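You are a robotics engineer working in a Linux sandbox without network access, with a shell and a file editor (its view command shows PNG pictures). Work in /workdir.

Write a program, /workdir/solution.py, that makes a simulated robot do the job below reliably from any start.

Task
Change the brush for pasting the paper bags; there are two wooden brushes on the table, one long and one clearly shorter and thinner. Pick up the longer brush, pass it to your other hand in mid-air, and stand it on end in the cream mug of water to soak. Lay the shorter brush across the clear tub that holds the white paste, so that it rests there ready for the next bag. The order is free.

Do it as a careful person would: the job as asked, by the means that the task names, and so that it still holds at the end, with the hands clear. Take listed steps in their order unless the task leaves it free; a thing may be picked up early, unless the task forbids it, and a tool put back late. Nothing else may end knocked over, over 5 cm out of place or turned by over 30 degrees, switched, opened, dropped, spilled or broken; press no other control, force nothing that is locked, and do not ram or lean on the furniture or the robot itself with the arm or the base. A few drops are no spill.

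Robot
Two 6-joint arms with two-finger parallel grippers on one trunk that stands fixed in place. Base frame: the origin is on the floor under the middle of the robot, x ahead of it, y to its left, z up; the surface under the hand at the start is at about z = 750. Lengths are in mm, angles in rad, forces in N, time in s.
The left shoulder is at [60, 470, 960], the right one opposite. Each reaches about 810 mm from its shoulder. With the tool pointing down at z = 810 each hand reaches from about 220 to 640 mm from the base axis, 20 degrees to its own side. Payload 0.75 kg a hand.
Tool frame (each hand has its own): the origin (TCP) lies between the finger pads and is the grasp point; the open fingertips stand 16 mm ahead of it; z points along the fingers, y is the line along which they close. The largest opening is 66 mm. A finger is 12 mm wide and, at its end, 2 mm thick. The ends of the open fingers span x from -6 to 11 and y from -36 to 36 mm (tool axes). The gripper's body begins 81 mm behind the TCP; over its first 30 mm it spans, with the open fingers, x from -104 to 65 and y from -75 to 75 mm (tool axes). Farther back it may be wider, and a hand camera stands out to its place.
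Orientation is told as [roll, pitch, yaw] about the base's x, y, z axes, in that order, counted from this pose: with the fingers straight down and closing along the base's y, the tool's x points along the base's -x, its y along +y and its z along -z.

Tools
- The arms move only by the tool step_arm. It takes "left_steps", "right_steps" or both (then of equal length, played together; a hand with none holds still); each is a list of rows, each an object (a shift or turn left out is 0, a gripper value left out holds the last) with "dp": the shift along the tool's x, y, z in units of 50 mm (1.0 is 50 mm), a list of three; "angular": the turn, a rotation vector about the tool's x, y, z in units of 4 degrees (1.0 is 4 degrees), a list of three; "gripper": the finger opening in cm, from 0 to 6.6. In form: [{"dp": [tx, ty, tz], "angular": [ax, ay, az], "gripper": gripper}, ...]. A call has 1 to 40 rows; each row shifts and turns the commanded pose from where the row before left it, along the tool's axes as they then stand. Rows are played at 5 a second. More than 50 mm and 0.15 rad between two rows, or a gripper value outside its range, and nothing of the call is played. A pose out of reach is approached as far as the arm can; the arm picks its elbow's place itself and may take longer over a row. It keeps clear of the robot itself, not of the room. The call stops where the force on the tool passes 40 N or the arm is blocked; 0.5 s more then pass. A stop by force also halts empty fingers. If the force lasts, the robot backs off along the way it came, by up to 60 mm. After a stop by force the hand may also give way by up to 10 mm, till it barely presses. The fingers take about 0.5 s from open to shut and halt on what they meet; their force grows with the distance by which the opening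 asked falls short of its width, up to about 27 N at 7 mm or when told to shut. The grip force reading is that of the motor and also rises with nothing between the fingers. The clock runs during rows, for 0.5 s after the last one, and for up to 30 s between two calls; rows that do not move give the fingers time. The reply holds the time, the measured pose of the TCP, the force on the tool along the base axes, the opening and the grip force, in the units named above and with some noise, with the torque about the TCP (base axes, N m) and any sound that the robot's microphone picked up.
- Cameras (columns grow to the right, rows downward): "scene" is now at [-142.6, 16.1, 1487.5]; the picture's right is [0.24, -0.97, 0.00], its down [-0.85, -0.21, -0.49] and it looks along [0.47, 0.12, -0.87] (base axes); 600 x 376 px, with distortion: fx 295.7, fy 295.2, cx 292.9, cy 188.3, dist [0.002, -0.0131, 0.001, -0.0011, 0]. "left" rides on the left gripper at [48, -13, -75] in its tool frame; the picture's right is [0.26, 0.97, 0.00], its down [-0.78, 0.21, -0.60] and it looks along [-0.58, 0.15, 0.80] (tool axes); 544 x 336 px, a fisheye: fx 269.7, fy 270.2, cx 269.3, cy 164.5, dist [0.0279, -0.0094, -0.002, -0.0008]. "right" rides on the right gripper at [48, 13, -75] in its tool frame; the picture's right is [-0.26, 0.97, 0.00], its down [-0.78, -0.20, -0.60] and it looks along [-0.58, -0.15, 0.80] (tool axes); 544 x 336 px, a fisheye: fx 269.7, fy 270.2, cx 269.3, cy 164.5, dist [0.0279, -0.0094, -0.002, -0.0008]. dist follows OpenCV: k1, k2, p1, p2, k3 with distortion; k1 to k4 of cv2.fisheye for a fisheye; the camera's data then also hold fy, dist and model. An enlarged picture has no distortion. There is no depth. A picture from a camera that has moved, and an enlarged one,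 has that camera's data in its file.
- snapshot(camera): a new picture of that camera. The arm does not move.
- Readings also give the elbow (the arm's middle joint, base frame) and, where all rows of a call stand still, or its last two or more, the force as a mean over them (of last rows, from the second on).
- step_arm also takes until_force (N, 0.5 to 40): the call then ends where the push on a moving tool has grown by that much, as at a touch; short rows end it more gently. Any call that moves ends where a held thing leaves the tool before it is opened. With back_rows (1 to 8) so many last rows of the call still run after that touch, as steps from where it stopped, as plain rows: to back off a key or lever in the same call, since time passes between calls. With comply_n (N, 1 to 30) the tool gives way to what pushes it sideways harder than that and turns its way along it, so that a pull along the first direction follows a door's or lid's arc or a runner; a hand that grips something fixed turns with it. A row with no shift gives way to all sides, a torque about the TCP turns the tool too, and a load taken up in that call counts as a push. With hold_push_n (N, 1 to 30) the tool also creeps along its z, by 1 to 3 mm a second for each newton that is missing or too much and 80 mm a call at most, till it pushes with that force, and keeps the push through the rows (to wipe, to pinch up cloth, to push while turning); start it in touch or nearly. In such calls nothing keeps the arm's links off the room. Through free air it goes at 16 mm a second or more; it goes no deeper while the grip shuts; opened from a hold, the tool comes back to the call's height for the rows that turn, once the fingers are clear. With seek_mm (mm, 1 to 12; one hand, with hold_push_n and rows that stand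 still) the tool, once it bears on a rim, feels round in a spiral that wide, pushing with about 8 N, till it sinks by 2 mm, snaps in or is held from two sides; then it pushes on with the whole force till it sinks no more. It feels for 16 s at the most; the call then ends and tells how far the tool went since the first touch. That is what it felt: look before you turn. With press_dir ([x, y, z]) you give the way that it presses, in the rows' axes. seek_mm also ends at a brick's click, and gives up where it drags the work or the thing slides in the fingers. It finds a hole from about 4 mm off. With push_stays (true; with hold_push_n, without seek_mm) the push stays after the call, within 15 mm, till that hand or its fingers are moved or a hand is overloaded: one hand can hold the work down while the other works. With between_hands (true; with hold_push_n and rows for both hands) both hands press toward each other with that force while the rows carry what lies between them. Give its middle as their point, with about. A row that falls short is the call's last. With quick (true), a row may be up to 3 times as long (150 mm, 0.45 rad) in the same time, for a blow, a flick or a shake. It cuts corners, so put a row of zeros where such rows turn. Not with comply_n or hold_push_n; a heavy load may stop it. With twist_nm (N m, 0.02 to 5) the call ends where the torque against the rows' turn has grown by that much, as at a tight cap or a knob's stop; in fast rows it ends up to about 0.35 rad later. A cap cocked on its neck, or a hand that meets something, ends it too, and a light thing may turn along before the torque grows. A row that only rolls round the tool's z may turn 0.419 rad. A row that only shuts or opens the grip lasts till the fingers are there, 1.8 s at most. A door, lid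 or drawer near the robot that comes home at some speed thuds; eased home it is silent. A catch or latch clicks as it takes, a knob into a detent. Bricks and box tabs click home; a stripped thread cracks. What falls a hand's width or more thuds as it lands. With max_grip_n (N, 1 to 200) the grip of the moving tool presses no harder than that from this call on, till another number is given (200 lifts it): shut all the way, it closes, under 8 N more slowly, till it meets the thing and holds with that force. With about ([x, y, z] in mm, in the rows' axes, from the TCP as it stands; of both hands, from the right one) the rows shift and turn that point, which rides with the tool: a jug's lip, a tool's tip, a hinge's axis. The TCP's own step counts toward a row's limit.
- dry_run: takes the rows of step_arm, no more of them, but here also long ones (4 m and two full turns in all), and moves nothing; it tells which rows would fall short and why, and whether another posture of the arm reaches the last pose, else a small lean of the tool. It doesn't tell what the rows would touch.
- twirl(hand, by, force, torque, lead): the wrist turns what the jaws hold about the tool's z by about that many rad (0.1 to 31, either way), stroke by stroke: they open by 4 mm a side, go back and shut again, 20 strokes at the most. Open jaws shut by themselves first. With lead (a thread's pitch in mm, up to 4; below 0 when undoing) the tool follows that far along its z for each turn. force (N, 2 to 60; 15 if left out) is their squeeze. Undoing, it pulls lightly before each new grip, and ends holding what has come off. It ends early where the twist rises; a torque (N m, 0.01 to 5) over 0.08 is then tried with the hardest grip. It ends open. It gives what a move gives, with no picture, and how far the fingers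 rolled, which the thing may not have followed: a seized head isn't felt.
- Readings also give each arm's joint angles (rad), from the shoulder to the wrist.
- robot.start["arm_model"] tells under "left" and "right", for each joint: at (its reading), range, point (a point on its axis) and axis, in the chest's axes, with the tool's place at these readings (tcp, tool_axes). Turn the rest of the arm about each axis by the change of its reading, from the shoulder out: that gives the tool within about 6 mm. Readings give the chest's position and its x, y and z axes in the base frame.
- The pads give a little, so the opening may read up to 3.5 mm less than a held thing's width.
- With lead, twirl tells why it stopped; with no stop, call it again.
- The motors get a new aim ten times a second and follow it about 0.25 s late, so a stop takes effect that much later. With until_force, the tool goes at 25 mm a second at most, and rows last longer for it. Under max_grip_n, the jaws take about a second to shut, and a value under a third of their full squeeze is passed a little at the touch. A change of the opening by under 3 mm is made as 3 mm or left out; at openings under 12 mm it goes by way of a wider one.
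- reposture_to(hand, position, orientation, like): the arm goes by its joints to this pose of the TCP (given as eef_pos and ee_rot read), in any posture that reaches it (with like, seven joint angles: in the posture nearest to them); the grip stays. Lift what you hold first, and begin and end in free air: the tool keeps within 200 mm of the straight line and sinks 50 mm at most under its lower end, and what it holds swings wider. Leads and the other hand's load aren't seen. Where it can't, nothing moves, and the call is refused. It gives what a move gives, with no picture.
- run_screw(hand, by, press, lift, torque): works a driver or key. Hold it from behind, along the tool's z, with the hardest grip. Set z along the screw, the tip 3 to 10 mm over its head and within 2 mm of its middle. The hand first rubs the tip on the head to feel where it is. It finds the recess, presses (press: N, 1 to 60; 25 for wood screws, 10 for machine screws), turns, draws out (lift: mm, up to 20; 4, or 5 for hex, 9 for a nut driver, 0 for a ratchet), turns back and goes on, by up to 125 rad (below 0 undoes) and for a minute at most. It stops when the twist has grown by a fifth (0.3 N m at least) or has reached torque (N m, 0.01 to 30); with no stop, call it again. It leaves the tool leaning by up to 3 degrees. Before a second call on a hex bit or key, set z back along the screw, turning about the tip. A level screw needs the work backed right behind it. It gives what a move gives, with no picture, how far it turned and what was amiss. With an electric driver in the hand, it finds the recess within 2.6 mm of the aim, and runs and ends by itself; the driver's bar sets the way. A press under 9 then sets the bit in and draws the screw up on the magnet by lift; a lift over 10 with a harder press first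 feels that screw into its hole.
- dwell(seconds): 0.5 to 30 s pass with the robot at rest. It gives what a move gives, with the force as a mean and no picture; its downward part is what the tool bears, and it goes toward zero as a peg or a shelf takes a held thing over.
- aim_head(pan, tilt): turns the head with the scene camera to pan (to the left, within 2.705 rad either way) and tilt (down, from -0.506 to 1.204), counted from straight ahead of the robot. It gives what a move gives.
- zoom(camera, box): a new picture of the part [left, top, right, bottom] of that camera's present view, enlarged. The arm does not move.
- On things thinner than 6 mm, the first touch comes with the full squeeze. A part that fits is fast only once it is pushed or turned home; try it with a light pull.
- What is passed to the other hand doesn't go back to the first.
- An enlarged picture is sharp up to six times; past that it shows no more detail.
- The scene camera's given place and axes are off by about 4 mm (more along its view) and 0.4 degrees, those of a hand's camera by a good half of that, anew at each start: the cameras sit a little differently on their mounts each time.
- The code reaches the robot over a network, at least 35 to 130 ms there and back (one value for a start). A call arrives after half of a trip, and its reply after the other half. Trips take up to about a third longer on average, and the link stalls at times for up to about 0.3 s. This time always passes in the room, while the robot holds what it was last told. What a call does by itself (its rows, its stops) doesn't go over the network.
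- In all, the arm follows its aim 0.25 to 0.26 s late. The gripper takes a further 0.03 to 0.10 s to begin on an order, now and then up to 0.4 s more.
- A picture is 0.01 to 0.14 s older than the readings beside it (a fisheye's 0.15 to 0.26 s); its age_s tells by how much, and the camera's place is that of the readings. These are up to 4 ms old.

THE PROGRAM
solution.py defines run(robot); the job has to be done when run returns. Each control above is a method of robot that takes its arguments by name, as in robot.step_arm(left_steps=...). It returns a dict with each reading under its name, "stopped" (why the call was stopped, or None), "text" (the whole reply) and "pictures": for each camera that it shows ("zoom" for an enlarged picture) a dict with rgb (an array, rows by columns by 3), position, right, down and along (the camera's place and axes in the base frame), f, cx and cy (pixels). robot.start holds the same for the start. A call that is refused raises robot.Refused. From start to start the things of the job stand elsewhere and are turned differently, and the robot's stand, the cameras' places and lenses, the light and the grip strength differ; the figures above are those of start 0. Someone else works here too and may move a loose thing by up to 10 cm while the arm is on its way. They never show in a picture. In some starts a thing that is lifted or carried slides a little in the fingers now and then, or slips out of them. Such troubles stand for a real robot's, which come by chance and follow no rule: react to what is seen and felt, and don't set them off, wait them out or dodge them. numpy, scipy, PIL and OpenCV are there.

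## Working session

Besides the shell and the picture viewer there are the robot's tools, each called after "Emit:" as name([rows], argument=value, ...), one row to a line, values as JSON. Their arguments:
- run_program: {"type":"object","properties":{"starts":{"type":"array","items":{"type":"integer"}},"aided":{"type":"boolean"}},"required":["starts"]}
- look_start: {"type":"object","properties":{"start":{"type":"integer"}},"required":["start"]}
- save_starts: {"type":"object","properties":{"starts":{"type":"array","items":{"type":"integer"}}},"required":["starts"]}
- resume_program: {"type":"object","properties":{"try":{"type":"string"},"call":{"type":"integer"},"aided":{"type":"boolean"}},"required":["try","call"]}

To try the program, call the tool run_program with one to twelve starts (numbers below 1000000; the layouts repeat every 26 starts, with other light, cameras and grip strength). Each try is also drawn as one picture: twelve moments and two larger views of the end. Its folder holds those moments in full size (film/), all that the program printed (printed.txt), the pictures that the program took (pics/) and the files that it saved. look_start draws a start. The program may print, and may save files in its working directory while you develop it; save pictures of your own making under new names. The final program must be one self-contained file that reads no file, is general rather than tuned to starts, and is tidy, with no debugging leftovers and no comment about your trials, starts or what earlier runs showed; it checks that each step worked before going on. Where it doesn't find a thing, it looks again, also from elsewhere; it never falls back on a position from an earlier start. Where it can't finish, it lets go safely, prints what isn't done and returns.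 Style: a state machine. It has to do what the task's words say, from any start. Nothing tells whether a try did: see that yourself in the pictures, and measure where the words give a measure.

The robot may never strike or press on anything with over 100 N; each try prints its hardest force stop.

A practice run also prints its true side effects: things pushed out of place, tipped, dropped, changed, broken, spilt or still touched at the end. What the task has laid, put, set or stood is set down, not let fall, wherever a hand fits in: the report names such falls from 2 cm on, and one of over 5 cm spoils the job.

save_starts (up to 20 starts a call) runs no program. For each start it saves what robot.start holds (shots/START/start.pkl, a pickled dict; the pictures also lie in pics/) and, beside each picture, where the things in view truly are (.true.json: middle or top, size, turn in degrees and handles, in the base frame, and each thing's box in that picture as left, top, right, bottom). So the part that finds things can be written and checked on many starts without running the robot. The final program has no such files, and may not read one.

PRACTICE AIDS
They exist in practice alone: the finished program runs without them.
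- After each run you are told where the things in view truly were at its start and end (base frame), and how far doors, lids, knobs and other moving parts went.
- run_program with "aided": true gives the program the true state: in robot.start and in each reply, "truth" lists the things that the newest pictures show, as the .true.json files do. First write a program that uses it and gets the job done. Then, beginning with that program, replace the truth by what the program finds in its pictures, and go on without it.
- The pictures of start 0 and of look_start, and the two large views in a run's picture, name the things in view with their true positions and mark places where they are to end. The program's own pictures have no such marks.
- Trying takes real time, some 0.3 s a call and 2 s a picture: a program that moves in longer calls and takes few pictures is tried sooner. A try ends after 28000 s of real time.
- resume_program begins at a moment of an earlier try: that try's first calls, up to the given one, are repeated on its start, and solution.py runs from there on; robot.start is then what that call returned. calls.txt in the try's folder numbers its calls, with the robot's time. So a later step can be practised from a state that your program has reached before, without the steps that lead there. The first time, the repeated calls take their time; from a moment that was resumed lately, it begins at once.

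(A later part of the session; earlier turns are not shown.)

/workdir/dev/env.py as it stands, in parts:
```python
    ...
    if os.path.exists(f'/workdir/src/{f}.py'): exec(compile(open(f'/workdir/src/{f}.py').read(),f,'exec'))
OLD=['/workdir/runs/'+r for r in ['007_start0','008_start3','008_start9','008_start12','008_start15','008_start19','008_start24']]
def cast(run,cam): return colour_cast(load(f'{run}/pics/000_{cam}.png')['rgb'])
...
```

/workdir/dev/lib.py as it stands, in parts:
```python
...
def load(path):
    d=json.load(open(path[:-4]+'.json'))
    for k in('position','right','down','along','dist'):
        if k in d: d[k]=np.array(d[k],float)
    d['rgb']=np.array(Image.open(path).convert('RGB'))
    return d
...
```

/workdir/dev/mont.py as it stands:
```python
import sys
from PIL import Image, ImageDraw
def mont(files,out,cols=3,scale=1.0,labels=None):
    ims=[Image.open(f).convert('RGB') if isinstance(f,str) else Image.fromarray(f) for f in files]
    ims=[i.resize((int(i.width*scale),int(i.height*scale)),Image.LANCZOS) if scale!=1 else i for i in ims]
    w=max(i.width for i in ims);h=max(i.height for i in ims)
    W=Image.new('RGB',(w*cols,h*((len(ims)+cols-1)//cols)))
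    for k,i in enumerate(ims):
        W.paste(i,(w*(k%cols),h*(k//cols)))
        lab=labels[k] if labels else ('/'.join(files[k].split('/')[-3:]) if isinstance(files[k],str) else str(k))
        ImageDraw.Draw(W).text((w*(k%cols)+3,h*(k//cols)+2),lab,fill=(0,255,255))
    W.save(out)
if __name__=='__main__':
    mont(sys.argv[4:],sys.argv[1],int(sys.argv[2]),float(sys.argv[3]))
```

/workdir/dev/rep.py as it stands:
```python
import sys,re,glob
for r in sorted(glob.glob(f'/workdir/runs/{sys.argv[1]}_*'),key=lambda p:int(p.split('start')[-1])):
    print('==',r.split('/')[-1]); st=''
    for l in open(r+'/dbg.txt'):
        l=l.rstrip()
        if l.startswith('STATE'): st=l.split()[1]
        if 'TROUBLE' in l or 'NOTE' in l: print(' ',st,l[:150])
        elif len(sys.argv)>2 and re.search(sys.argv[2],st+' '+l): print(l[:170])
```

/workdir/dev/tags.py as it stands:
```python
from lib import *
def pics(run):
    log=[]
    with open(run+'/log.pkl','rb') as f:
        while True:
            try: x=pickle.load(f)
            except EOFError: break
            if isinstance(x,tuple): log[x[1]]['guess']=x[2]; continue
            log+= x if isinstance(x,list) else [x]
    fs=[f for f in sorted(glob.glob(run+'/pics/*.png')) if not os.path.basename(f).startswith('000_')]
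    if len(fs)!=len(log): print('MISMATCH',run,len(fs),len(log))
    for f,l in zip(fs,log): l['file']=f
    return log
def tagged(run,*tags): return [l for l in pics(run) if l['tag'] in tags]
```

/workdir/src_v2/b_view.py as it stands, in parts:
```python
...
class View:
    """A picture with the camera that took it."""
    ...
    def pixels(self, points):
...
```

```bash
cd /workdir && python3 dev/rep.py 023 '(pick_narrow|lay_narrow|pass_on) +(plan|held)|survey +narrow' | cut -c1-150 | grep -v "el-[4-7][0-9]"; python3 dev/mont.py /tmp/m.png 2 0.9 $(ls runs/023_start19/pics/*zoom.png | tail -6 | head -2)
```

```text
== 023_start19
  narrow None TRUE [216.0, -20.0, 755.0] yaw-78.0 el1 foot749.0
  plan cost 3.0 s 46
  held mid[352.3  31.2 960.6] yaw47.0 el-4.4 TRUE [354.0, 38.0, 957.0] yaw47.0 el6 foot933.0
  narrow None TRUE [216.0, -20.0, 755.0] yaw-78.0 el1 foot749.0
  plan left cost 4.0+1.5 s 55 z [-0.3 -0.  -0.9]
  plan cost 1.3 s 52 grip [52.3 -0.  15.7] [-1.  -0.  -0.1]
  held mid[391.5 152.6 903. ] yaw-165.5 el-1.2 TRUE [386.0, 153.0, 899.0] yaw-166.0 el4 foot886.0
  held mid[395.1 166.6 810.1] yaw-171.8 el-3.8 TRUE [384.0, 167.0, 812.0] yaw-172.0 el2 foot803.0
  narrow mid[392.4 166.3 809.7] yaw-171.4 el1.3 TRUE [384.0, 167.0, 811.0] yaw-172.0 el1 foot803.0
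== 023_start43
  narrow mid[374.   72.1 755. ] yaw-103.0 el0.0 TRUE [377.0, 66.0, 755.0] yaw-103.0 el1 foot749.0
  plan cost 3.0 s 46
  held mid[537.2 -68.7 956. ] yaw12.5 el1.5 TRUE [541.0, -70.0, 960.0] yaw13.0 el5 foot942.0
  narrow mid[373.9  71.8 755. ] yaw-103.0 el0.0 TRUE [377.0, 66.0, 755.0] yaw-103.0 el1 foot749.0
  plan left cost 1.0+1.6 s 45 z [ 0.  0. -1.]
  plan cost 1.6 s 47 grip [47.2 -0.  10.4] [-1. -0. -0.]
  held mid[512.3 159.6 903.5] yaw2.6 el-1.3 TRUE [516.0, 159.0, 901.0] yaw3.0 el3 foot891.0
  held mid[506.1 165.9 810.7] yaw6.8 el-3.4 TRUE [515.0, 166.0, 812.0] yaw7.0 el1 foot804.0
  narrow mid[509.6 167.2 811. ] yaw6.6 el0.0 TRUE [515.0, 166.0, 810.0] yaw7.0 el0 foot805.0
== 023_start45
  narrow None TRUE [216.0, -20.0, 755.0] yaw-78.0 el1 foot749.0
  plan cost 3.0 s 44
  held mid[358.3 -57.  954. ] yaw31.2 el-5.3 TRUE [360.0, -51.0, 957.0] yaw32.0 el6 foot936.0
  narrow None TRUE [216.0, -20.0, 755.0] yaw-78.0 el1 foot749.0
  plan left cost 3.6+1.5 s 55 z [-0.3 -0.  -1. ]
  pick_narrow   TROUBLE replan mid[207.  -11.7 756.4] yaw-83.5 el0.7
  plan left cost 6.9+1.2 s 55 z [-0.4 -0.  -0.9]
  pick_narrow   TROUBLE the left hand's camera does not find the narrow brush
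  narrow mid[258.5  49.6 755. ] yaw-69.0 el0.0 TRUE [261.0, 51.0, 755.0] yaw-70.0 el1 foot748.0
  plan left cost 1.9+1.5 s 45 z [-0.2  0.2 -1. ]
  plan cost 1.5 s 46 grip [45.1 -0.  20.3] [-1.   0.  -0.2]
  held mid[365.  155.6 909.8] yaw13.7 el0.1 TRUE [364.0, 161.0, 893.0] yaw14.0 el9 foot869.0
  held mid[359.2 157.3 808.1] yaw9.9 el-4.2 TRUE [365.0, 163.0, 811.0] yaw10.0 el3 foot800.0
  narrow mid[362.  158.9 811. ] yaw9.6 el0.0 TRUE [365.0, 165.0, 810.0] yaw10.0 el0 foot805.0
== 023_start50
  narrow mid[463.5 -17.7 755. ] yaw57.3 el0.0 TRUE [463.0, -25.0, 755.0] yaw58.0 el1 foot749.0
  plan cost 3.1 s 51
  held mid[569.   11.5 929.2] yaw0.3 el-0.4 TRUE [568.0, 3.0, 932.0] yaw0.0 el2 foot922.0
  narrow mid[463.7 -17.3 755. ] yaw57.0 el0.0 TRUE [463.0, -25.0, 755.0] yaw58.0 el1 foot749.0
  plan left cost 5.4+3.8 s 55 z [ 0.2 -0.4 -0.9]
  plan cost 4.0 s 57 grip [54.6  0.  31.5] [-1.  -0.  -0.3]
  held mid[620.7 178.2 898.2] yaw28.6 el-1.7 TRUE [615.0, 166.0, 901.0] yaw28.0 el4 foot888.0
  held mid[612.9 162.1 811.1] yaw28.3 el-4.7 TRUE [610.0, 152.0, 816.0] yaw28.0 el5 foot801.0
  narrow mid[609.9 161.5 811. ] yaw29.0 el0.0 TRUE [610.0, 151.0, 810.0] yaw29.0 el0 foot805.0
```

View /tmp/m.png

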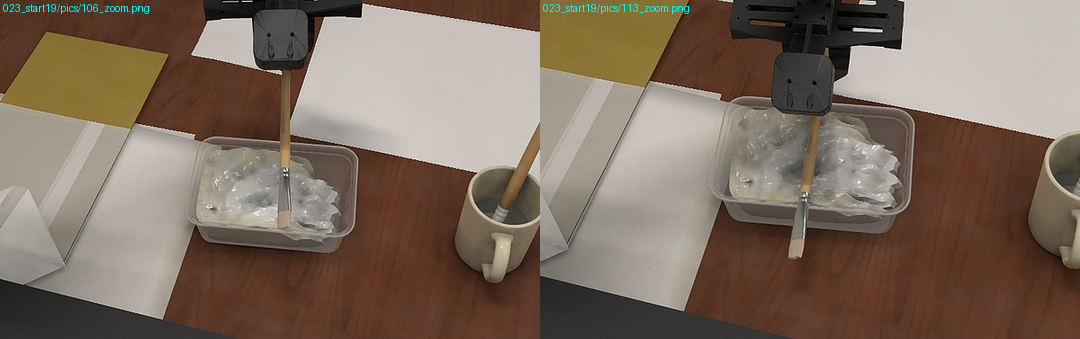

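```bash
cd /workdir/dev && cat > t22.py <<'EOF'
from env import *
import sys,glob
ims=[]
for run,c in (('023_start19',[379,164,790]),('023_start45',[379,164,790])):
    r='/workdir/runs/'+run; row=[]
    fs=sorted(glob.glob(r+'/pics/*.png'))
    z=[f for f in fs if 'zoom' in f]
    for f in z:
        p=load(f); v=View(p,1.0); px=v.pixels(np.array([c],float))[0]; h=p['f']*0.13
        if h*.5<px[0]<600-h*.5 and h*.4<px[1]<376-h*.4:
            im=cv2.warpAffine(np.ascontiguousarray(p['rgb']),np.array([[130/h,0,130-px[0]*130/h],[0,130/h,100-px[1]*130/h]]),(260,200),flags=cv2.INTER_CUBIC)
            cv2.putText(im,f[-12:-9],(3,14),0,0.5,(0,255,255)); row.append(im)
    row=row[:6]; ims+=row+[row[0]*0]*(6-len(row))
from mont import mont
mont(ims,'/tmp/m.png',6,1.0,['']*12)
EOF
python3 t22.py; awk '/STATE pick_long/{f=1} /STATE stand_long/{f=0} f' ../runs/023_start19/dbg.txt | grep -v 'pic#\|measure' | cut -c1-110 | head -22
```

```text
STATE pick_long t6 cpu2
  plan left cost 1.0+0.0 s 45 z [ 0.  0. -1.]
      t12 l n2 p[ 339.6  470.6 1076.6] q[  1 -15 103  -1  93   1] F[7 0 1] w38.0 g0.0 
      t16 l n17 p[314.1  51.4 890.8] q[ -59   31   77    1   72 -124] F[-8 14  1] w38.0 g0.0 
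      t17 l n5 p[313.3  41.8 874.9] q[ -59   33   77    0   69 -124] F[ 2 -2  7] w38.0 g0.2 
      t18 l n4 p[311.3  46.6 868.8] q[ -59   33   79    0   69 -123] F[ 3 -6  4] w38.0 g0.0 
  standoff 65.0 error [-1.8  4.6 -6.8] moved [-3.8  3.7  4.6]
      t20 l n6 p[308.2  50.3 840.6] q[ -59   34   82    0   64 -118] F[-1 -1  6] w38.0 g0.0 
  standoff 28.0 error [ 0.2 -0.6  0.7] moved [-3.2  3.3  5.9]
      t22 l n5 p[308.9  50.  811.2] q[ -59   37   83    0   59 -118] F[-1  1  5] w38.0 g0.1 
  standoff 0 error [ 0.3 -0.4  1.5] moved [-2.8  3.   3.7]
      t23 l n2 p[309.2  49.9 810.8] q[ -59   37   83    0   59 -118] F[ 0 -2  5] w5.4 g33.2 
      t26 l n12 p[306.4  54.5 885.7] q[ -59   32   78    0   73 -118] F[ 0  1 -8] w5.4 g32.5 
STATE pass_on t26 cpu4
  plan cost 3.0 s 46
      t30 l n13 p[273.4 -53.2 967. ] q[ -75   20   92   40   33 -147] F[  5 -18  -2] w5.4 g33.0 
  held mid[352.3  31.2 960.6] yaw47.0 el-4.4 TRUE [354.0, 38.0, 957.0] yaw47.0 el6 foot933.0
      t32 r n2 p[ 340.5 -471.4 1075.6] q[ -1 -14 102   1  93   0] F[6 0 1] w66.1 g0.0 
      t36 r n16 p[385.2 -62.5 966. ] q[ 30  52  64  81 105 -22] F[-17 -10   4] w66.1 g0.0 
      t38 r n6 p[364.3 -43.2 959.2] q[ 33  52  66  83 103 -24] F[9 5 0] w66.1 g0.1 
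  standoff 65.0 error [ -3.8 -14.8  10.8] moved [ -5.5   7.8 -19.9]
      t39 r n5 p[358.7 -34.1 953.4] q[ 34  52  67  84 101 -24] F[ 1 -2  4] w66.1 g0.1 
```

View /tmp/m.png

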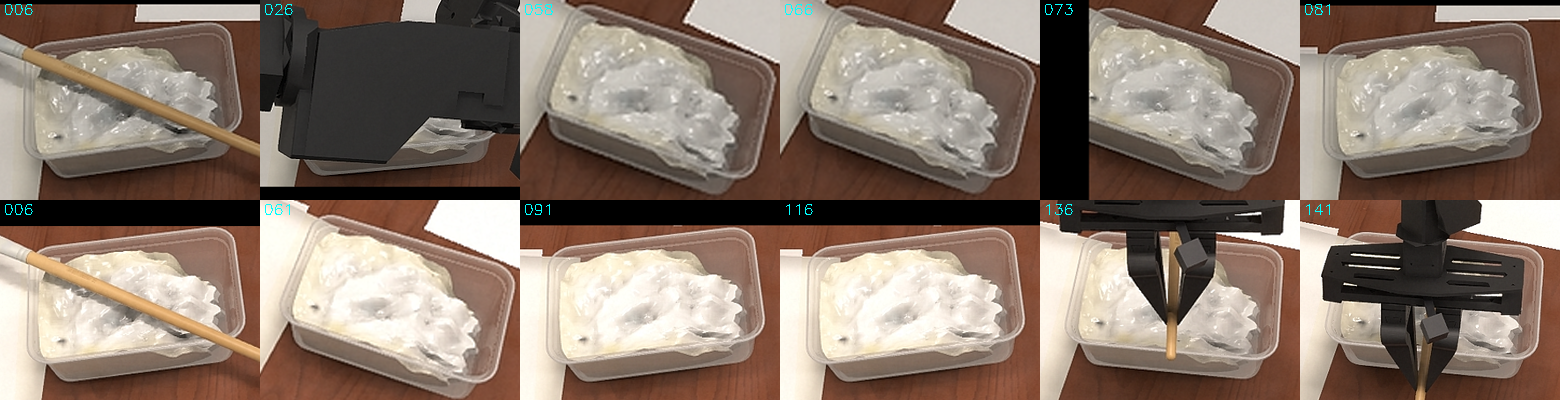

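```bash
cd /workdir && ls && ls runs | tail -8 && wc -l src/* solution.py && cat build.sh && cat dev/rep.py
```

```text
__pycache__
build.sh
dev
pics
runs
shots
solution.py
src
src_v1
src_v2
start0
021_start41
021_start42
021_start43
022_start24
023_start19
023_start43
023_start45
023_start50
   305 src/a_base.py
   352 src/b_find.py
    99 src/b_view.py
   234 src/c_plan.py
    89 src/d_rig.py
   146 src/e_aided.py
   453 src/e_job.py
    49 src/x_dbg.py
  1581 solution.py
  3308 total
#!/bin/sh
cd /workdir/src
if [ "$1" = final ]; then cat a_base.py b_view.py b_find.py c_plan.py d_rig.py e_job.py | grep -v '#DBG' > ../solution.py
else cat a_base.py b_view.py b_find.py c_plan.py d_rig.py e_job.py x_dbg.py > ../solution.py; fi
python3 -m py_compile ../solution.py && wc -l ../solution.py
import sys,re,glob
for r in sorted(glob.glob(f'/workdir/runs/{sys.argv[1]}_*'),key=lambda p:int(p.split('start')[-1])):
    print('==',r.split('/')[-1]); st=''
    for l in open(r+'/dbg.txt'):
        l=l.rstrip()
        if l.startswith('STATE'): st=l.split()[1]
        if 'TROUBLE' in l or 'NOTE' in l: print(' ',st,l[:150])
        elif len(sys.argv)>2 and re.search(sys.argv[2],st+' '+l): print(l[:170])
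```

```bash
cd /workdir && cat src/a_base.py src/e_job.py
```

```text
"""Change the pasting brush.

The long brush is picked up, passed to the other hand and stood in the mug; the
narrow one is laid across the paste tub. Lengths are in mm, angles in rad, and
poses are 4 x 4 matrices in the base frame (most functions take stacks of them).
"""
from collections import Counter, defaultdict
from dataclasses import dataclass

import cv2
import numpy as np
from scipy import ndimage
from scipy.optimize import least_squares
from scipy.spatial.transform import Rotation

X, Y, Z = np.eye(3)
DEG = np.pi / 180
HANDS = ("left", "right")
OTHER = {"left": "right", "right": "left"}

# The things of the job.
TABLE = 750.0
MUG_RIM, MUG_FLOOR = TABLE + 95, TABLE + 7
MUG_RADIUS, MUG_BORE, MUG_HANDLE = 39.0, 35.0, 78.0
TUB_RIM, PASTE_TOP = TABLE + 56, TABLE + 46
TUB_HALF, TUB_CORNER = np.array([89.0, 60.0]), 16.0


@dataclass(frozen=True)
class Kind:
    """A brush. Its frame has the origin at the butt and x towards the bristles."""
    name: str
    length: float
    wood: float
    balance: float
    best_grip: float  # for putting it in its place
    diameters: tuple  # of the wooden handle, at equal steps from the butt to the ferrule

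    def radius(self, s):
        steps = np.linspace(0, self.wood, len(self.diameters))
        return np.interp(s, steps, self.diameters) / 2


LONG = Kind("long brush", 341.0, 280.0, 190.0, 115.0, (8.4, 9.7, 10.6, 11.3, 12.3, 12.0))
NARROW = Kind("narrow brush", 248.0, 185.0, 135.0, 45.0, (6.2, 7.2, 8.0, 8.7, 9.6, 9.2))

# The robot.
SHOULDER = {"left": np.array([60.0, 470.0, 960.0]), "right": np.array([60.0, -470.0, 960.0])}
UPPER_ARM, FOREARM, WRIST_TO_TCP, ELBOW_OFFSET = 305.9, 300.0, 200.0, 0.1974
JOINT_LOW = np.array([-2.0, -1.5, 0.7, -2.85, 0.25, -2.9])
JOINT_HIGH = np.array([2.0, 1.17, 2.9, 2.85, 2.05, 2.9])
PLATE_FRONT, PLATE_BOTTOM, PLATE_TOP = 175.0, 790.0, 831.0
KEEP_OUT = 7.0  # the controller holds the arms this far off the plate
FINGERTIP, WIDE_OPEN = 16.0, 66.0
HAND_CAMERA = np.array([48.0, 0.0, -75.0])
NECK, NECK_TO_EYE = np.array([-207.0, 0.0, 1505.0]), 80.0
TOOL_DOWN = np.diag([-1.0, 1.0, -1.0])


class Trouble(Exception):
    """A step did not work out."""


# ---------------------------------------------------------------- geometry

def unit(v):
    return v / np.maximum(np.linalg.norm(v, axis=-1, keepdims=True), 1e-9)


def dot(a, b):
    return np.sum(a * b, axis=-1)


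def heading(angle):
    return np.stack([np.cos(angle), np.sin(angle), np.zeros_like(angle)], axis=-1)


def scaled(amount, v):
    return np.asarray(amount, float)[..., None] * v


def pose_of(rotation, origin):
    origin = np.asarray(origin, float)
    pose = np.zeros(np.broadcast_shapes(rotation.shape[:-2], origin.shape[:-1]) + (4, 4))
    pose[..., :3, :3], pose[..., :3, 3], pose[..., 3, 3] = rotation, origin, 1
    return pose


def shift(offset):
    return pose_of(np.eye(3), offset)


def turn(axis, angle):
    angle = np.asarray(angle, float)[..., None, None]
    skew = np.cross(np.eye(3), axis)
    return pose_of(np.eye(3) + np.sin(angle) * skew + (1 - np.cos(angle)) * skew @ skew, np.zeros(3))


def frame(origin, x, z_hint=-Z):
    """The pose with this x axis whose z axis is nearest to z_hint."""
    x = unit(x)
    y = unit(np.cross(z_hint, x))
    return pose_of(np.stack(np.broadcast_arrays(x, y, np.cross(x, y)), axis=-1), origin)


def swivel(a, b):
    """The least turn from direction a to direction b."""
    return pose_of(Rotation.align_vectors([b], [a])[0].as_matrix(), np.zeros(3))


def inverse(pose):
    rotation = np.swapaxes(pose[..., :3, :3], -1, -2)
    return pose_of(rotation, -(rotation @ pose[..., :3, 3:])[..., 0])


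def place(pose):
    return pose[..., :3, 3]


def axis_of(pose, index=0):
    return pose[..., :3, index]


def along(brush, s):
    """The point of a brush at s from its butt."""
    return place(brush) + scaled(s, axis_of(brush))


def carry(pose, points):
    return points @ np.swapaxes(pose[..., :3, :3], -1, -2) + place(pose)[..., None, :]


def twist(a, b):
    """The rotation vector from pose a to pose b, in a's axes."""
    return Rotation.from_matrix(a[:3, :3].T @ b[:3, :3]).as_rotvec()


def gap(a, b):
    return np.linalg.norm(place(a) - place(b), axis=-1)


def between(a, b, shares):
    """Poses on the straight way from a to b."""
    rotations = a[:3, :3] @ Rotation.from_rotvec(scaled(shares, twist(a, b))).as_matrix()
    return pose_of(rotations, place(a) + scaled(shares, place(b) - place(a)))


def combinations(*options):
    return [grid.ravel() for grid in np.meshgrid(*options, indexing="ij")]


# ---------------------------------------------------------------- arm model

def solve_joints(hand, pose):
    """The joint angles for a pose of the TCP, with the elbow up and the wrist bent forward."""
    wrist = place(pose) - WRIST_TO_TCP * axis_of(pose, 2) - SHOULDER[hand]
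    waist = np.arctan2(wrist[..., 1], wrist[..., 0])
    cosine = (dot(wrist, wrist) - UPPER_ARM ** 2 - FOREARM ** 2) / (2 * UPPER_ARM * FOREARM)
    bend = np.arccos(np.clip(cosine, -1, 1))
    upper = (np.arctan2(np.hypot(wrist[..., 0], wrist[..., 1]), wrist[..., 2])
             - np.arctan2(FOREARM * np.sin(bend), UPPER_ARM + FOREARM * np.cos(bend)))
    rest = turn(Y, -upper - bend) @ turn(Z, -waist) @ pose
    return np.stack([waist, upper - ELBOW_OFFSET, bend + ELBOW_OFFSET,
                     np.arctan2(rest[..., 1, 2], rest[..., 0, 2]),
                     np.arccos(np.clip(rest[..., 2, 2], -1, 1)),
                     np.arctan2(rest[..., 2, 1], -rest[..., 2, 0])], axis=-1)


def links(hand, joints):
    """The elbow, the wrist and the TCP's pose at these joint angles."""
    q = np.moveaxis(joints, -1, 0)
    upper = shift(SHOULDER[hand]) @ turn(Z, q[0]) @ turn(Y, q[1] + ELBOW_OFFSET)
    elbow = upper @ shift(UPPER_ARM * Z) @ turn(Y, q[2] - ELBOW_OFFSET)
    wrist = elbow @ shift(FOREARM * Z) @ turn(Z, q[3]) @ turn(Y, q[4]) @ turn(Z, q[5])
    return place(elbow), place(wrist), wrist @ shift(WRIST_TO_TCP * Z)


def strain(joints):
    """A cost that grows towards the joints' limits, the stretched arm and the straight wrist."""
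    room = np.minimum(joints - JOINT_LOW, JOINT_HIGH - joints)
    cost = np.clip(1 - room / np.array([0.3, 0.2, 0.35, 0.4, 0.35, 0.35]), 0, None) ** 2 @ [3, 3, 8, 3, 3, 3]
    return np.where(room.min(-1) < 0, np.inf, cost)


FINGER_BALLS = np.array([[2, 1, 3, 7], [-3, 4, -13, 8], [7, 4, -13, 8], [-10, 7, -30, 10],
                         [14, 7, -30, 10], [-15, 8, -52, 11], [18, 8, -52, 11]], float)
BODY_BALLS = np.array([[x, y, -86, 15] for x in (-15, 15) for y in (-62, -31, 0, 31, 62)]
                      + [[-82, 0, -95, 30], [-45, 0, -100, 20], [50, 0, -76, 20],
                         [-10, 0, -120, 32], [0, 0, -160, 35]], float)


def tool_balls(opening):
    """Balls (x, y, z, radius) that fill the gripper, in the tool frame."""
    finger = FINGER_BALLS + [0, opening / 2, 0, 0]
    return np.concatenate([finger, finger * [1, -1, 1, 1], BODY_BALLS])


def brush_balls(kind, brush):
    points = carry(brush, scaled(np.linspace(0, kind.length, 20), X))
    return np.concatenate([points, np.full(points.shape[:-1] + (1,), 5.0)], axis=-1)


def arm_balls(hand, joints, tool):
    """Balls that fill the arm and what is given in its tool frame, in the base frame."""
    elbow, wrist, tcp = links(hand, joints)
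    elbow, wrist = elbow[..., None, :], wrist[..., None, :]
    shares = np.linspace(0, 1, 7)[:, None]
    points = np.concatenate([carry(tcp, tool[..., :3]), wrist + shares * (elbow - wrist),
                             elbow + shares[1:3] * (SHOULDER[hand] - elbow)], axis=-2)
    radii = np.concatenate([np.broadcast_to(tool[..., 3], points.shape[:-2] + tool.shape[-2:-1]),
                            np.full(points.shape[:-2] + (9,), 45.0)], axis=-1)
    return np.concatenate([points, radii[..., None]], axis=-1)


# ---------------------------------------------------------------- obstacles
# An obstacle is a function that gives the distance of points from it.

def outside(*excess):
    excess = np.stack(excess, axis=-1)
    return np.linalg.norm(np.maximum(excess, 0), axis=-1) + np.minimum(excess.max(-1), 0)


def table_top(points):
    return points[..., 2] - TABLE


def base_plate(points):
    height = np.maximum(points[..., 2] - PLATE_TOP, PLATE_BOTTOM - points[..., 2])
    return outside(points[..., 0] - PLATE_FRONT, height) - KEEP_OUT


def post(centre, radius, top):
    return lambda p: outside(np.linalg.norm(p[..., :2] - centre[:2], axis=-1) - radius, p[..., 2] - top)


def heap(balls):
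    return lambda p: np.min([np.linalg.norm(p - ball[:3], axis=-1) - ball[3] for ball in balls], axis=0)


def rod(kind, brush):
    def distance(points):
        s = np.clip(dot(points - place(brush), axis_of(brush)), 0, kind.length)
        return np.linalg.norm(points - along(brush, s), axis=-1) - 6
    return distance


def beyond_rim(tub, points):
    """How far points lie outside the tub's outline, seen from above."""
    x, y = np.moveaxis(np.abs((points - place(tub)) @ tub[:3, :2]) - TUB_HALF + TUB_CORNER, -1, 0)
    return outside(x, y) - TUB_CORNER


def ground(tub, points):
    """The height of what lies under points: the table, the tub's rim or the paste."""
    beyond = beyond_rim(tub, points)
    return np.select([beyond > 3, beyond > -9], [TABLE, TUB_RIM], PASTE_TOP)


def tub_body(tub):
    def distance(points):
        beyond, z = beyond_rim(tub, points), points[..., 2]
        return np.minimum(outside(np.abs(beyond + 4) - 4, z - TUB_RIM), outside(beyond, z - PASTE_TOP))
    return distance


def mug_body(mug, handle_ways):
    """A mug is told by the middle of its rim."""
    handles = [post(mug + 58 * way, MUG_HANDLE - 60, MUG_RIM - 8) for way in handle_ways]
    parts = [post(mug, MUG_RADIUS + 2, MUG_RIM)] + handles
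    return lambda points: np.min([part(points) for part in parts], axis=0)


FIXTURES = [table_top, base_plate] + [post(SHOULDER[hand], radius, top) for hand in HANDS
                                      for radius, top in ((112, 865), (70, 1000))]


def clearances(balls, obstacles):
    return np.stack([np.min(obstacle(balls[..., :3]) - balls[..., 3], axis=-1)
                     for obstacle in obstacles], axis=-1)


def crowding(balls, obstacles, wanted=20.0):
    """A cost that grows as the balls come near an obstacle, and is infinite within one."""
    room = clearances(balls, obstacles)
    cost = np.sum(np.clip(1 - room / wanted, 0, None) ** 2, axis=-1)
    return np.where(room.min(-1) < 0, np.inf, 3 * cost)


def screened(balls, eye, rays, distances, margin):
    """For each ray from the eye, whether one of the balls is in its way within the distance."""
    offsets = balls[..., None, :3] - eye
    miss = np.linalg.norm(np.cross(offsets, rays[..., None, :, :]), axis=-1)
    nearer = np.linalg.norm(offsets, axis=-1) < distances[..., None, :]
    return np.any((miss < balls[..., None, 3] + margin) & nearer, axis=-2)


def awkwardness(hand, poses, tool, obstacles, wanted=20.0):
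    """The cost of each of a stack of poses; tool holds the same balls for all, or a set for each."""
    joints = solve_joints(hand, poses)
    cost = strain(joints)
    free = np.isfinite(cost)
    balls = arm_balls(hand, joints[free], tool if tool.ndim == 2 else tool[free])
    cost[free] += crowding(balls, obstacles, wanted)
    return cost


# ---------------------------------------------------------------- the job

HEAD_AIMS = ((0.0, 0.95), (0.5, 0.95), (-0.5, 0.95), (0.0, 0.7))
PARK = {hand: pose_of(TOOL_DOWN, SHOULDER[hand] + [280, 0, 120]) for hand in HANDS}
STEREO_PAN = 0.7
MOST_TRIES, MOST_SEARCHES, MOST_FAILURES = 8, 2, 6


def around(spot, reach, heights):
    return np.array([[*(spot[:2] + reach * way[:2]), z] for way in ROUND[::3] for z in heights])


def brush_ends(kind, brush):
    return along(brush, np.array([-15, kind.length + 15]))


def motion_onto(brush, target, s):
    """The least motion that lays a brush along the target, with their points at s together."""
    return shift(along(target, s)) @ swivel(axis_of(brush), axis_of(target)) @ shift(-along(brush, s))


def slope_of(brush):
    return np.arcsin(axis_of(brush)[2])


def sloped(brush, s, slope):
    """The brush turned about its point at s so that it rises towards its bristles at this angle."""
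    direction = np.cos(slope) * unit(axis_of(brush) * [1, 1, 0]) + np.sin(slope) * Z
    return frame(along(brush, s) - s * direction, direction)


class Job:
    """The state machine. A state is a method that returns the next state, or raises Trouble."""

    def __init__(self, robot):
        self.robot, self.rig, self.eyes = robot, Rig(robot), Eyes(robot)
        self.mug = self.tub = self.standing = None
        self.handle_ways = ROUND
        self.lying = {}  # by kind: the pose of a brush as last seen lying
        self.takers = {}  # by kind: the hand that a brush has been passed to
        self.tried = defaultdict(list)  # by state: the poses that it has aimed for
        self.way_out = None  # a hand that is close to things, and a pose in free air for it
        self.wanted = None  # the kind of brush to search for
        self.tries, self.failures, self.searches = Counter(), Counter(), Counter()

    def run(self):
        state = self.survey
        while state:
            self.tries[state] += 1
            dbg_state(self, state)  #DBG
            try:
                state = state()
            except Trouble as trouble:
                print(f"{state.__name__}: {trouble}")
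                dbg("  TROUBLE", trouble)  #DBG
                self.failures[state] += 1
                if state == self.give_up:
                    break
                state = self.recover if self.failures[state] < MOST_FAILURES else self.give_up
        self.report()

    def report(self):
        undone = [text for text, done in (
            ("the long brush has not been passed to the other hand", LONG in self.takers),
            ("the long brush is not seen standing in the mug", self.standing is not None),
            ("the narrow brush is not seen lying across the tub", self.narrow_is_laid())) if not done]
        print("Not done: " + "; ".join(undone) if undone else "Done.")

    # ------------------------------------------------------------ what is known

    def narrow_is_laid(self):
        return NARROW in self.lying and lies_across(self.tub, self.lying[NARROW])

    def obstacles(self, but=None):
        if self.mug is None or self.tub is None:
            return FIXTURES + [lambda points: points[..., 2] - MUG_RIM]
        brushes = list(self.lying.items()) + [(LONG, self.standing)] * (self.standing is not None)
        return (FIXTURES + [mug_body(self.mug, self.handle_ways), tub_body(self.tub)]
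                + [rod(kind, brush) for kind, brush in brushes if kind is not but])

    def pick_plans(self, kind, hands, best_at, sequel):
        """The best pick of a lying brush, and the plan that sequel(hand, grip, obstacles) gives for it."""
< truncated lines 389-471 >
...            if standoff == 0 and on_table:
                    rig.open(hand, NARROW_OPENING)
                    rig.move(hand, raised(pose, -6), 10.0, may_touch=True)
                else:
                    rig.settle(hand, backed_off(pose, standoff), min(tolerance) * 0.7)
                self.way_out = hand, backed_off(pose, HOVER + 15)
                brush = measure_brush([self.eyes.from_hand(hand)], kind, brush, s, 15.0, 6 * DEG)
                if brush is None:
                    raise Trouble(f"the {hand} hand's camera does not find the {kind.name}")
                seen = inverse(pose) @ brush
                offset = along(seen, s) - along(grip, s)
                if standoff < HOVER and abs(offset[0]) < 20:
                    offset -= dot(offset, axis_of(seen)) * axis_of(seen)
                pose = pose @ shift(offset) @ turn(Z, np.arctan(axis_of(seen)[1] / axis_of(seen)[0]))
                if gap(pose, first) > 45:
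                    raise Trouble(f"the {kind.name} is no longer where it was")
                error = place(inverse(rig.pose(hand)) @ backed_off(pose, standoff))
                dbg(f"  standoff {standoff} error {error} moved {place(pose) - place(first)}")  #DBG
                if np.all(np.abs(error) < tolerance) and not standoff:
                    return brush, True
                if not np.isfinite(awkwardness(hand, pose[None], tool_balls(NARROW_OPENING), [base_plate])[0]):
                    return brush, False
                if np.all(np.abs(error) < tolerance):
                    break
            if abs(error[1]) > 11:
                return brush, False
        return brush, abs(error[2]) < play + 7

    def pick(self, kind, plans, tried):
        """Lift a lying brush. If the hand cannot get at it as planned, back off and keep the closer look."""
        if not np.isfinite(total_cost(plans)):
            raise Trouble(f"no hand can take the {kind.name} as it lies")
        rig, hand, brush = self.rig, plans[0].hand, self.lying[kind]
        dbg(f"  plan {hand} cost {plans[0].cost:.1f}+{plans[1].cost:.1f} s {held_at(plans[0].grip):.0f} z {axis_of(plans[0].pose, 2)}")  #DBG
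        tried.append(plans[0].pose)
        self.park(OTHER[hand])
        rig.open(hand, PICK_OPENING)
        self.travel(hand, backed_off(plans[0].pose, HOVER + 20))
        seen, ready = self.line_up(hand, kind, plans[0].pose, plans[0].grip)
        if not ready:
            dbg("  TROUBLE replan", dbg_brush(seen, kind))  #DBG
            s = held_at(plans[0].grip)
            self.lying[kind] = raised(sloped(seen, s, slope_of(brush)), along(brush, s)[2] - along(seen, s)[2])
            return self.withdraw()
        rig.grasp(hand, kind, seen)
        del self.lying[kind]
        if kind is NARROW or self.takers.get(kind) != hand:
            self.takers.pop(kind, None)
        lifted = raised(rig.pose(hand), 22)
        under_plate = PLATE_FRONT + 25 - brush_ends(kind, brush)[:, 0].min()
        if under_plate > 0:
            rig.settle(hand, lifted, 8.0)
            lifted = shift(under_plate * X) @ lifted
        rig.follow(hand, [rig.pose(hand), lifted, backed_off(raised(lifted, 35), 40)], 12.0)
        self.way_out = None

    # ------------------------------------------------------------ states

    def survey(self):
        """With the hands out of the way, find the things."""
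        rig = self.rig
        for hand in sorted(HANDS, key=lambda hand: (hand in rig.held, -rig.pose(hand)[2, 3])):
            if hand not in rig.held or self.hides_vessels(hand):
                self.park(hand)
        for pan, tilt in HEAD_AIMS:
            view = self.eyes.overview(pan, tilt)
            middle, reach = view.at_height(view.axes[2], TABLE) + 90 * heading(pan), (320, 520)
            mug, tub = find_mug(view, middle, reach), find_tub(view, middle, reach)
            if mug is not None and tub is not None:
                break
            for hand in list(rig.held):
                self.park(hand)
        else:
            raise Trouble("the mug and the tub are not both to be seen")
        self.mug, self.tub, self.handle_ways = mug, tub, handle_ways(view, mug)
        if not rig.held:
            self.standing = find_standing(view, mug)
            self.lying = find_lying(view, middle, reach, tub, self.standing)
        dbg_world(self)  #DBG
        return self.choose

    def choose(self):
        for hand, (kind, grip) in self.rig.held.items():
            if kind is LONG:
                return self.stand_long if kind in self.takers else self.pass_on
            direct, passed = [way(hand, grip, self.obstacles()) for way in (self.lay_directly, self.lay_after_passing)]
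            return self.lay_narrow if kind in self.takers or direct.cost <= passed.cost else self.pass_on
        for kind, done, state in ((LONG, self.standing is not None, self.pick_long),
                                  (NARROW, self.narrow_is_laid(), self.pick_narrow)):
            if done or self.tries[state] >= MOST_TRIES:
                continue
            if kind in self.lying:
                return state
            if self.searches[kind] < MOST_SEARCHES:
                self.wanted = kind
                return self.search
        return None

    def search(self):
        """Look for a brush with the hands' cameras, first where the robot's plate hides the table."""
        rig, centre = self.rig, (self.mug + place(self.tub)) / 2
        for x, aside in ((225, 0), (225, -220), (225, 220), (430, -170), (430, 170), (600, 0)):
            spot = np.array([x, centre[1] + aside, TABLE])
            plan = min([plan_look(hand, spot, self.obstacles()) for hand in HANDS], key=lambda plan: plan.cost)
            if not np.isfinite(plan.cost):
                continue
            self.park(OTHER[plan.hand])
            rig.open(plan.hand, WIDE_OPEN)
            self.travel(plan.hand, plan.pose)
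            found = find_lying(self.eyes.from_hand(plan.hand), spot, (200, 260), self.tub, self.standing)
            if self.wanted in found:
                self.lying[self.wanted] = found[self.wanted]
                dbg_world(self)  #DBG
                return self.choose
        self.searches[self.wanted] += 1
        raise Trouble(f"the {self.wanted.name} is not found")

    def pick_long(self):
        self.pick(LONG, self.plan_long(), self.tried[self.pick_long])
        return self.choose

    def pass_on(self):
        """Pass the held brush to the other hand in mid-air."""
        rig, (giver,) = self.rig, self.rig.held
        taker, (kind, grip) = OTHER[giver], rig.held[giver]
        self.park(taker)
        for _ in range(3):
            offer, take = plan_meeting(giver, kind, grip, rig.joints(giver), (place(self.tub) + self.mug) / 2,
                                       self.obstacles(), self.tried[self.pass_on])
            dbg(f"  plan cost {offer.cost:.1f} s {held_at(grip):.0f}")  #DBG
            if not np.isfinite(offer.cost):
                raise Trouble("the hands find no place to meet")
            self.travel(giver, offer.pose)
            brush = self.see_held(giver, [self.eyes.close_up(self.held_ends(giver))], 7.0)
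            if brush is None:
                brush = rig.pose(giver) @ grip
                break
            grip = grip_of(rig.pose(giver), brush)
            rig.held[giver] = kind, grip
            if dot(axis_of(brush), axis_of(offer.pose @ offer.grip)) > np.cos(12 * DEG):
                break
        self.tried[self.pass_on].append(offer.pose)
        taken = receiving_grip(kind, grip)
        pose = motion_onto(offer.pose @ offer.grip, brush, 0) @ take.pose @ take.grip @ inverse(taken)
        rig.open(taker, WIDE_OPEN)
        self.travel(taker, backed_off(pose, HOVER + 30))
        seen, ready = self.line_up(taker, kind, pose, taken)
        if not ready:
            raise Trouble(f"the {taker} hand cannot be lined up with the {kind.name}")
        rig.grasp(taker, kind, seen)
        self.takers[kind], self.way_out = taker, (giver, backed_off(rig.pose(giver), 90))
        rig.release(giver, 48)
        self.withdraw()
        self.park(giver)
        return self.choose

    def see_mug(self, hand):
        """Find the mug anew, and return the pose of the brush that is held over it.

        One picture does not tell how far away the brush is, so two are taken and lined up on the mug's rim.
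        """
        points = np.vstack([self.held_ends(hand), around(self.mug, 90, (TABLE, MUG_RIM))])
        views = [self.eyes.close_up(points, aside) for aside in (-STEREO_PAN, STEREO_PAN)]
        mugs = [find_mug(view, self.mug, 110) for view in views]
        if any(mug is None for mug in mugs):
            raise Trouble("the mug is not to be seen under the brush")
        dbg("    mugs", *mugs)  #DBG
        if max(np.linalg.norm(mug - self.mug) for mug in mugs) > 30 or np.linalg.norm(mugs[0] - mugs[1]) > 20:
            raise Trouble("the mug is no longer where it was")
        self.mug = np.mean(mugs, axis=0)
        for view, mug in zip(views, mugs):
            view.align(mug, self.mug)
        brush = self.see_held(hand, views, 15.0)
        if brush is None:
            raise Trouble("the brush is not to be seen over the mug")
        self.rig.held[hand] = LONG, grip_of(self.rig.pose(hand), brush)
        dbg_tip(self, brush)  #DBG
        return brush

    def stand_long(self):
        rig, (hand,) = self.rig, self.rig.held
        grip, tried = rig.held[hand][1], self.tried[self.stand_long]
        plan = plan_stand(hand, grip, self.mug, self.obstacles(), tried, rig.joints(hand), self.room_for_narrow())
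        dbg(f"  plan cost {plan.cost:.1f} s {held_at(grip):.0f}")  #DBG
        if not np.isfinite(plan.cost):
            raise Trouble("the mug is out of reach")
        tried.append(plan.pose)
        self.travel(hand, over_mug(plan.pose @ grip, self.mug, 85) @ inverse(grip))
        for _ in range(6):
            brush = self.see_mug(hand)
            lean = np.clip(np.arccos(-axis_of(brush)[2]), LEAN - 3 * DEG, LEAN + 2 * DEG)
            leaning = in_mug(self.mug, -unit(axis_of(brush) * [1, 1, 0]), lean)
            error = along(brush, LONG.length) - self.mug
            dbg(f"  tip over mug {error} lean {np.degrees(np.arccos(-axis_of(brush)[2])):.0f}")  #DBG
            if np.linalg.norm(error[:2]) < 8 and error[2] < 40:
                break
            height = 25 if np.linalg.norm(error[:2]) < 45 else 45
            rig.settle(hand, motion_onto(brush, over_mug(leaning, self.mug, height), LONG.length) @ rig.pose(hand))
        else:
            raise Trouble("the bristles cannot be brought over the mug")
        start = rig.pose(hand)
        self.way_out = hand, raised(start, 40)
        entry, end = [motion_onto(brush, target, LONG.length) @ start
                      for target in (over_mug(leaning, self.mug, -8), leaning)]
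        rig.follow(hand, [start, entry, end], 10.0)
        rig.settle(hand, end, 4.0, tries=1)
        tip = along(self.see_mug(hand), LONG.length)
        dbg(f"  tip in mug {tip - self.mug}")  #DBG
        if np.linalg.norm((tip - self.mug)[:2]) > MUG_RADIUS + 8 or tip[2] > MUG_FLOOR + 35:
            raise Trouble("the bristles have not gone into the mug")
        if tip[2] > MUG_FLOOR + 8:
            rig.move(hand, raised(rig.pose(hand), MUG_FLOOR - tip[2]), 8.0)
        self.way_out = hand, backed_off(rig.pose(hand), 85)
        self.standing = in_mug(self.mug, -unit(axis_of(leaning) * [1, 1, 0]), RESTING_LEAN)
        rig.release(hand, WIDE_OPEN)
        self.withdraw()
        return self.survey

    def pick_narrow(self):
        self.pick(NARROW, self.plan_narrow(), self.tried[self.pick_narrow])
        return self.choose

    def see_tub(self, hand):
        """Check the tub's place, and return the pose of the brush that is held over it.

        One picture does not tell how the brush slopes, so that is taken from the readings.
        """
        view = self.eyes.close_up(np.vstack([self.held_ends(hand), around(place(self.tub), 150, (TUB_RIM,))]))
        tub, brush = find_tub(view, place(self.tub), 100, trust=0.18), self.see_held(hand, [view], 5.0)
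        if tub is None:
            raise Trouble("the tub is not to be seen")
        if gap(tub, self.tub) > 25:
            raise Trouble("the tub is no longer where it was")
        grip = self.rig.held[hand][1]
        expected = self.rig.pose(hand) @ grip
        return expected if brush is None else sloped(brush, held_at(grip), slope_of(expected))

    def lay_narrow(self):
        rig, (hand,) = self.rig, self.rig.held
        grip = rig.held[hand][1]
        plan = self.lay_directly(hand, grip, self.obstacles())
        dbg(f"  plan cost {plan.cost:.1f} s {held_at(grip):.0f} grip {place(grip)} {axis_of(grip)}")  #DBG
        if not np.isfinite(plan.cost):
            raise Trouble("the tub is out of reach")
        self.tried[self.lay_narrow].append(plan.pose)
        self.travel(hand, raised(plan.pose, LOOK_HEIGHT))
        rig.settle(hand, raised(plan.pose, LOOK_HEIGHT), 8.0)
        target = raised(sloped(plan.pose @ grip, held_at(grip), -5 * DEG), 3)  # the far side of the rim is met first
        pose = motion_onto(self.see_tub(hand), target, held_at(grip)) @ rig.pose(hand)
        dbg(f"  lay change {place(pose) - place(plan.pose)} {np.degrees(twist(plan.pose, pose))}")  #DBG
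        self.way_out = hand, raised(pose, 75)
        rig.settle(hand, raised(pose, 25))
        rig.move(hand, pose, 5.0)
        rig.settle(hand, pose, 5.0, tries=1)
        dbg(f"  lay error {place(rig.pose(hand)) - place(pose)}")  #DBG
        if not lies_across(self.tub, sloped(self.see_tub(hand), held_at(grip), 0)):
            raise Trouble("the narrow brush is not down across the tub")
        rig.release(hand, NARROW_OPENING)
        self.withdraw()
        return self.survey

    def recover(self):
        """Get clear of things, keeping hold of what is still held, and look again."""
        rig = self.rig
        if self.way_out and self.way_out[0] not in rig.held and rig.opening(self.way_out[0]) < NARROW_OPENING:
            rig.open(self.way_out[0], NARROW_OPENING)
        self.withdraw()
        return self.survey

    def give_up(self):
        """Lay a held brush on the table, and park the arms."""
        rig = self.rig
        self.withdraw()
        for hand, (kind, grip) in list(rig.held.items()):
            plan = plan_put_down(hand, kind, grip, (place(self.tub) + self.mug) / 2, self.obstacles())
            if not np.isfinite(plan.cost):
                raise Trouble(f"there is no free place for the {kind.name}, so it stays in the hand")
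            self.travel(hand, raised(plan.pose, HOVER))
            rig.move(hand, raised(plan.pose, -10), 6.0)
            rig.release(hand, NARROW_OPENING)
            rig.move(hand, raised(plan.pose, HOVER + 15), 12.0)
        for hand in HANDS:
            self.park(hand)
        return None


def run(robot):
    Job(robot).run()
```

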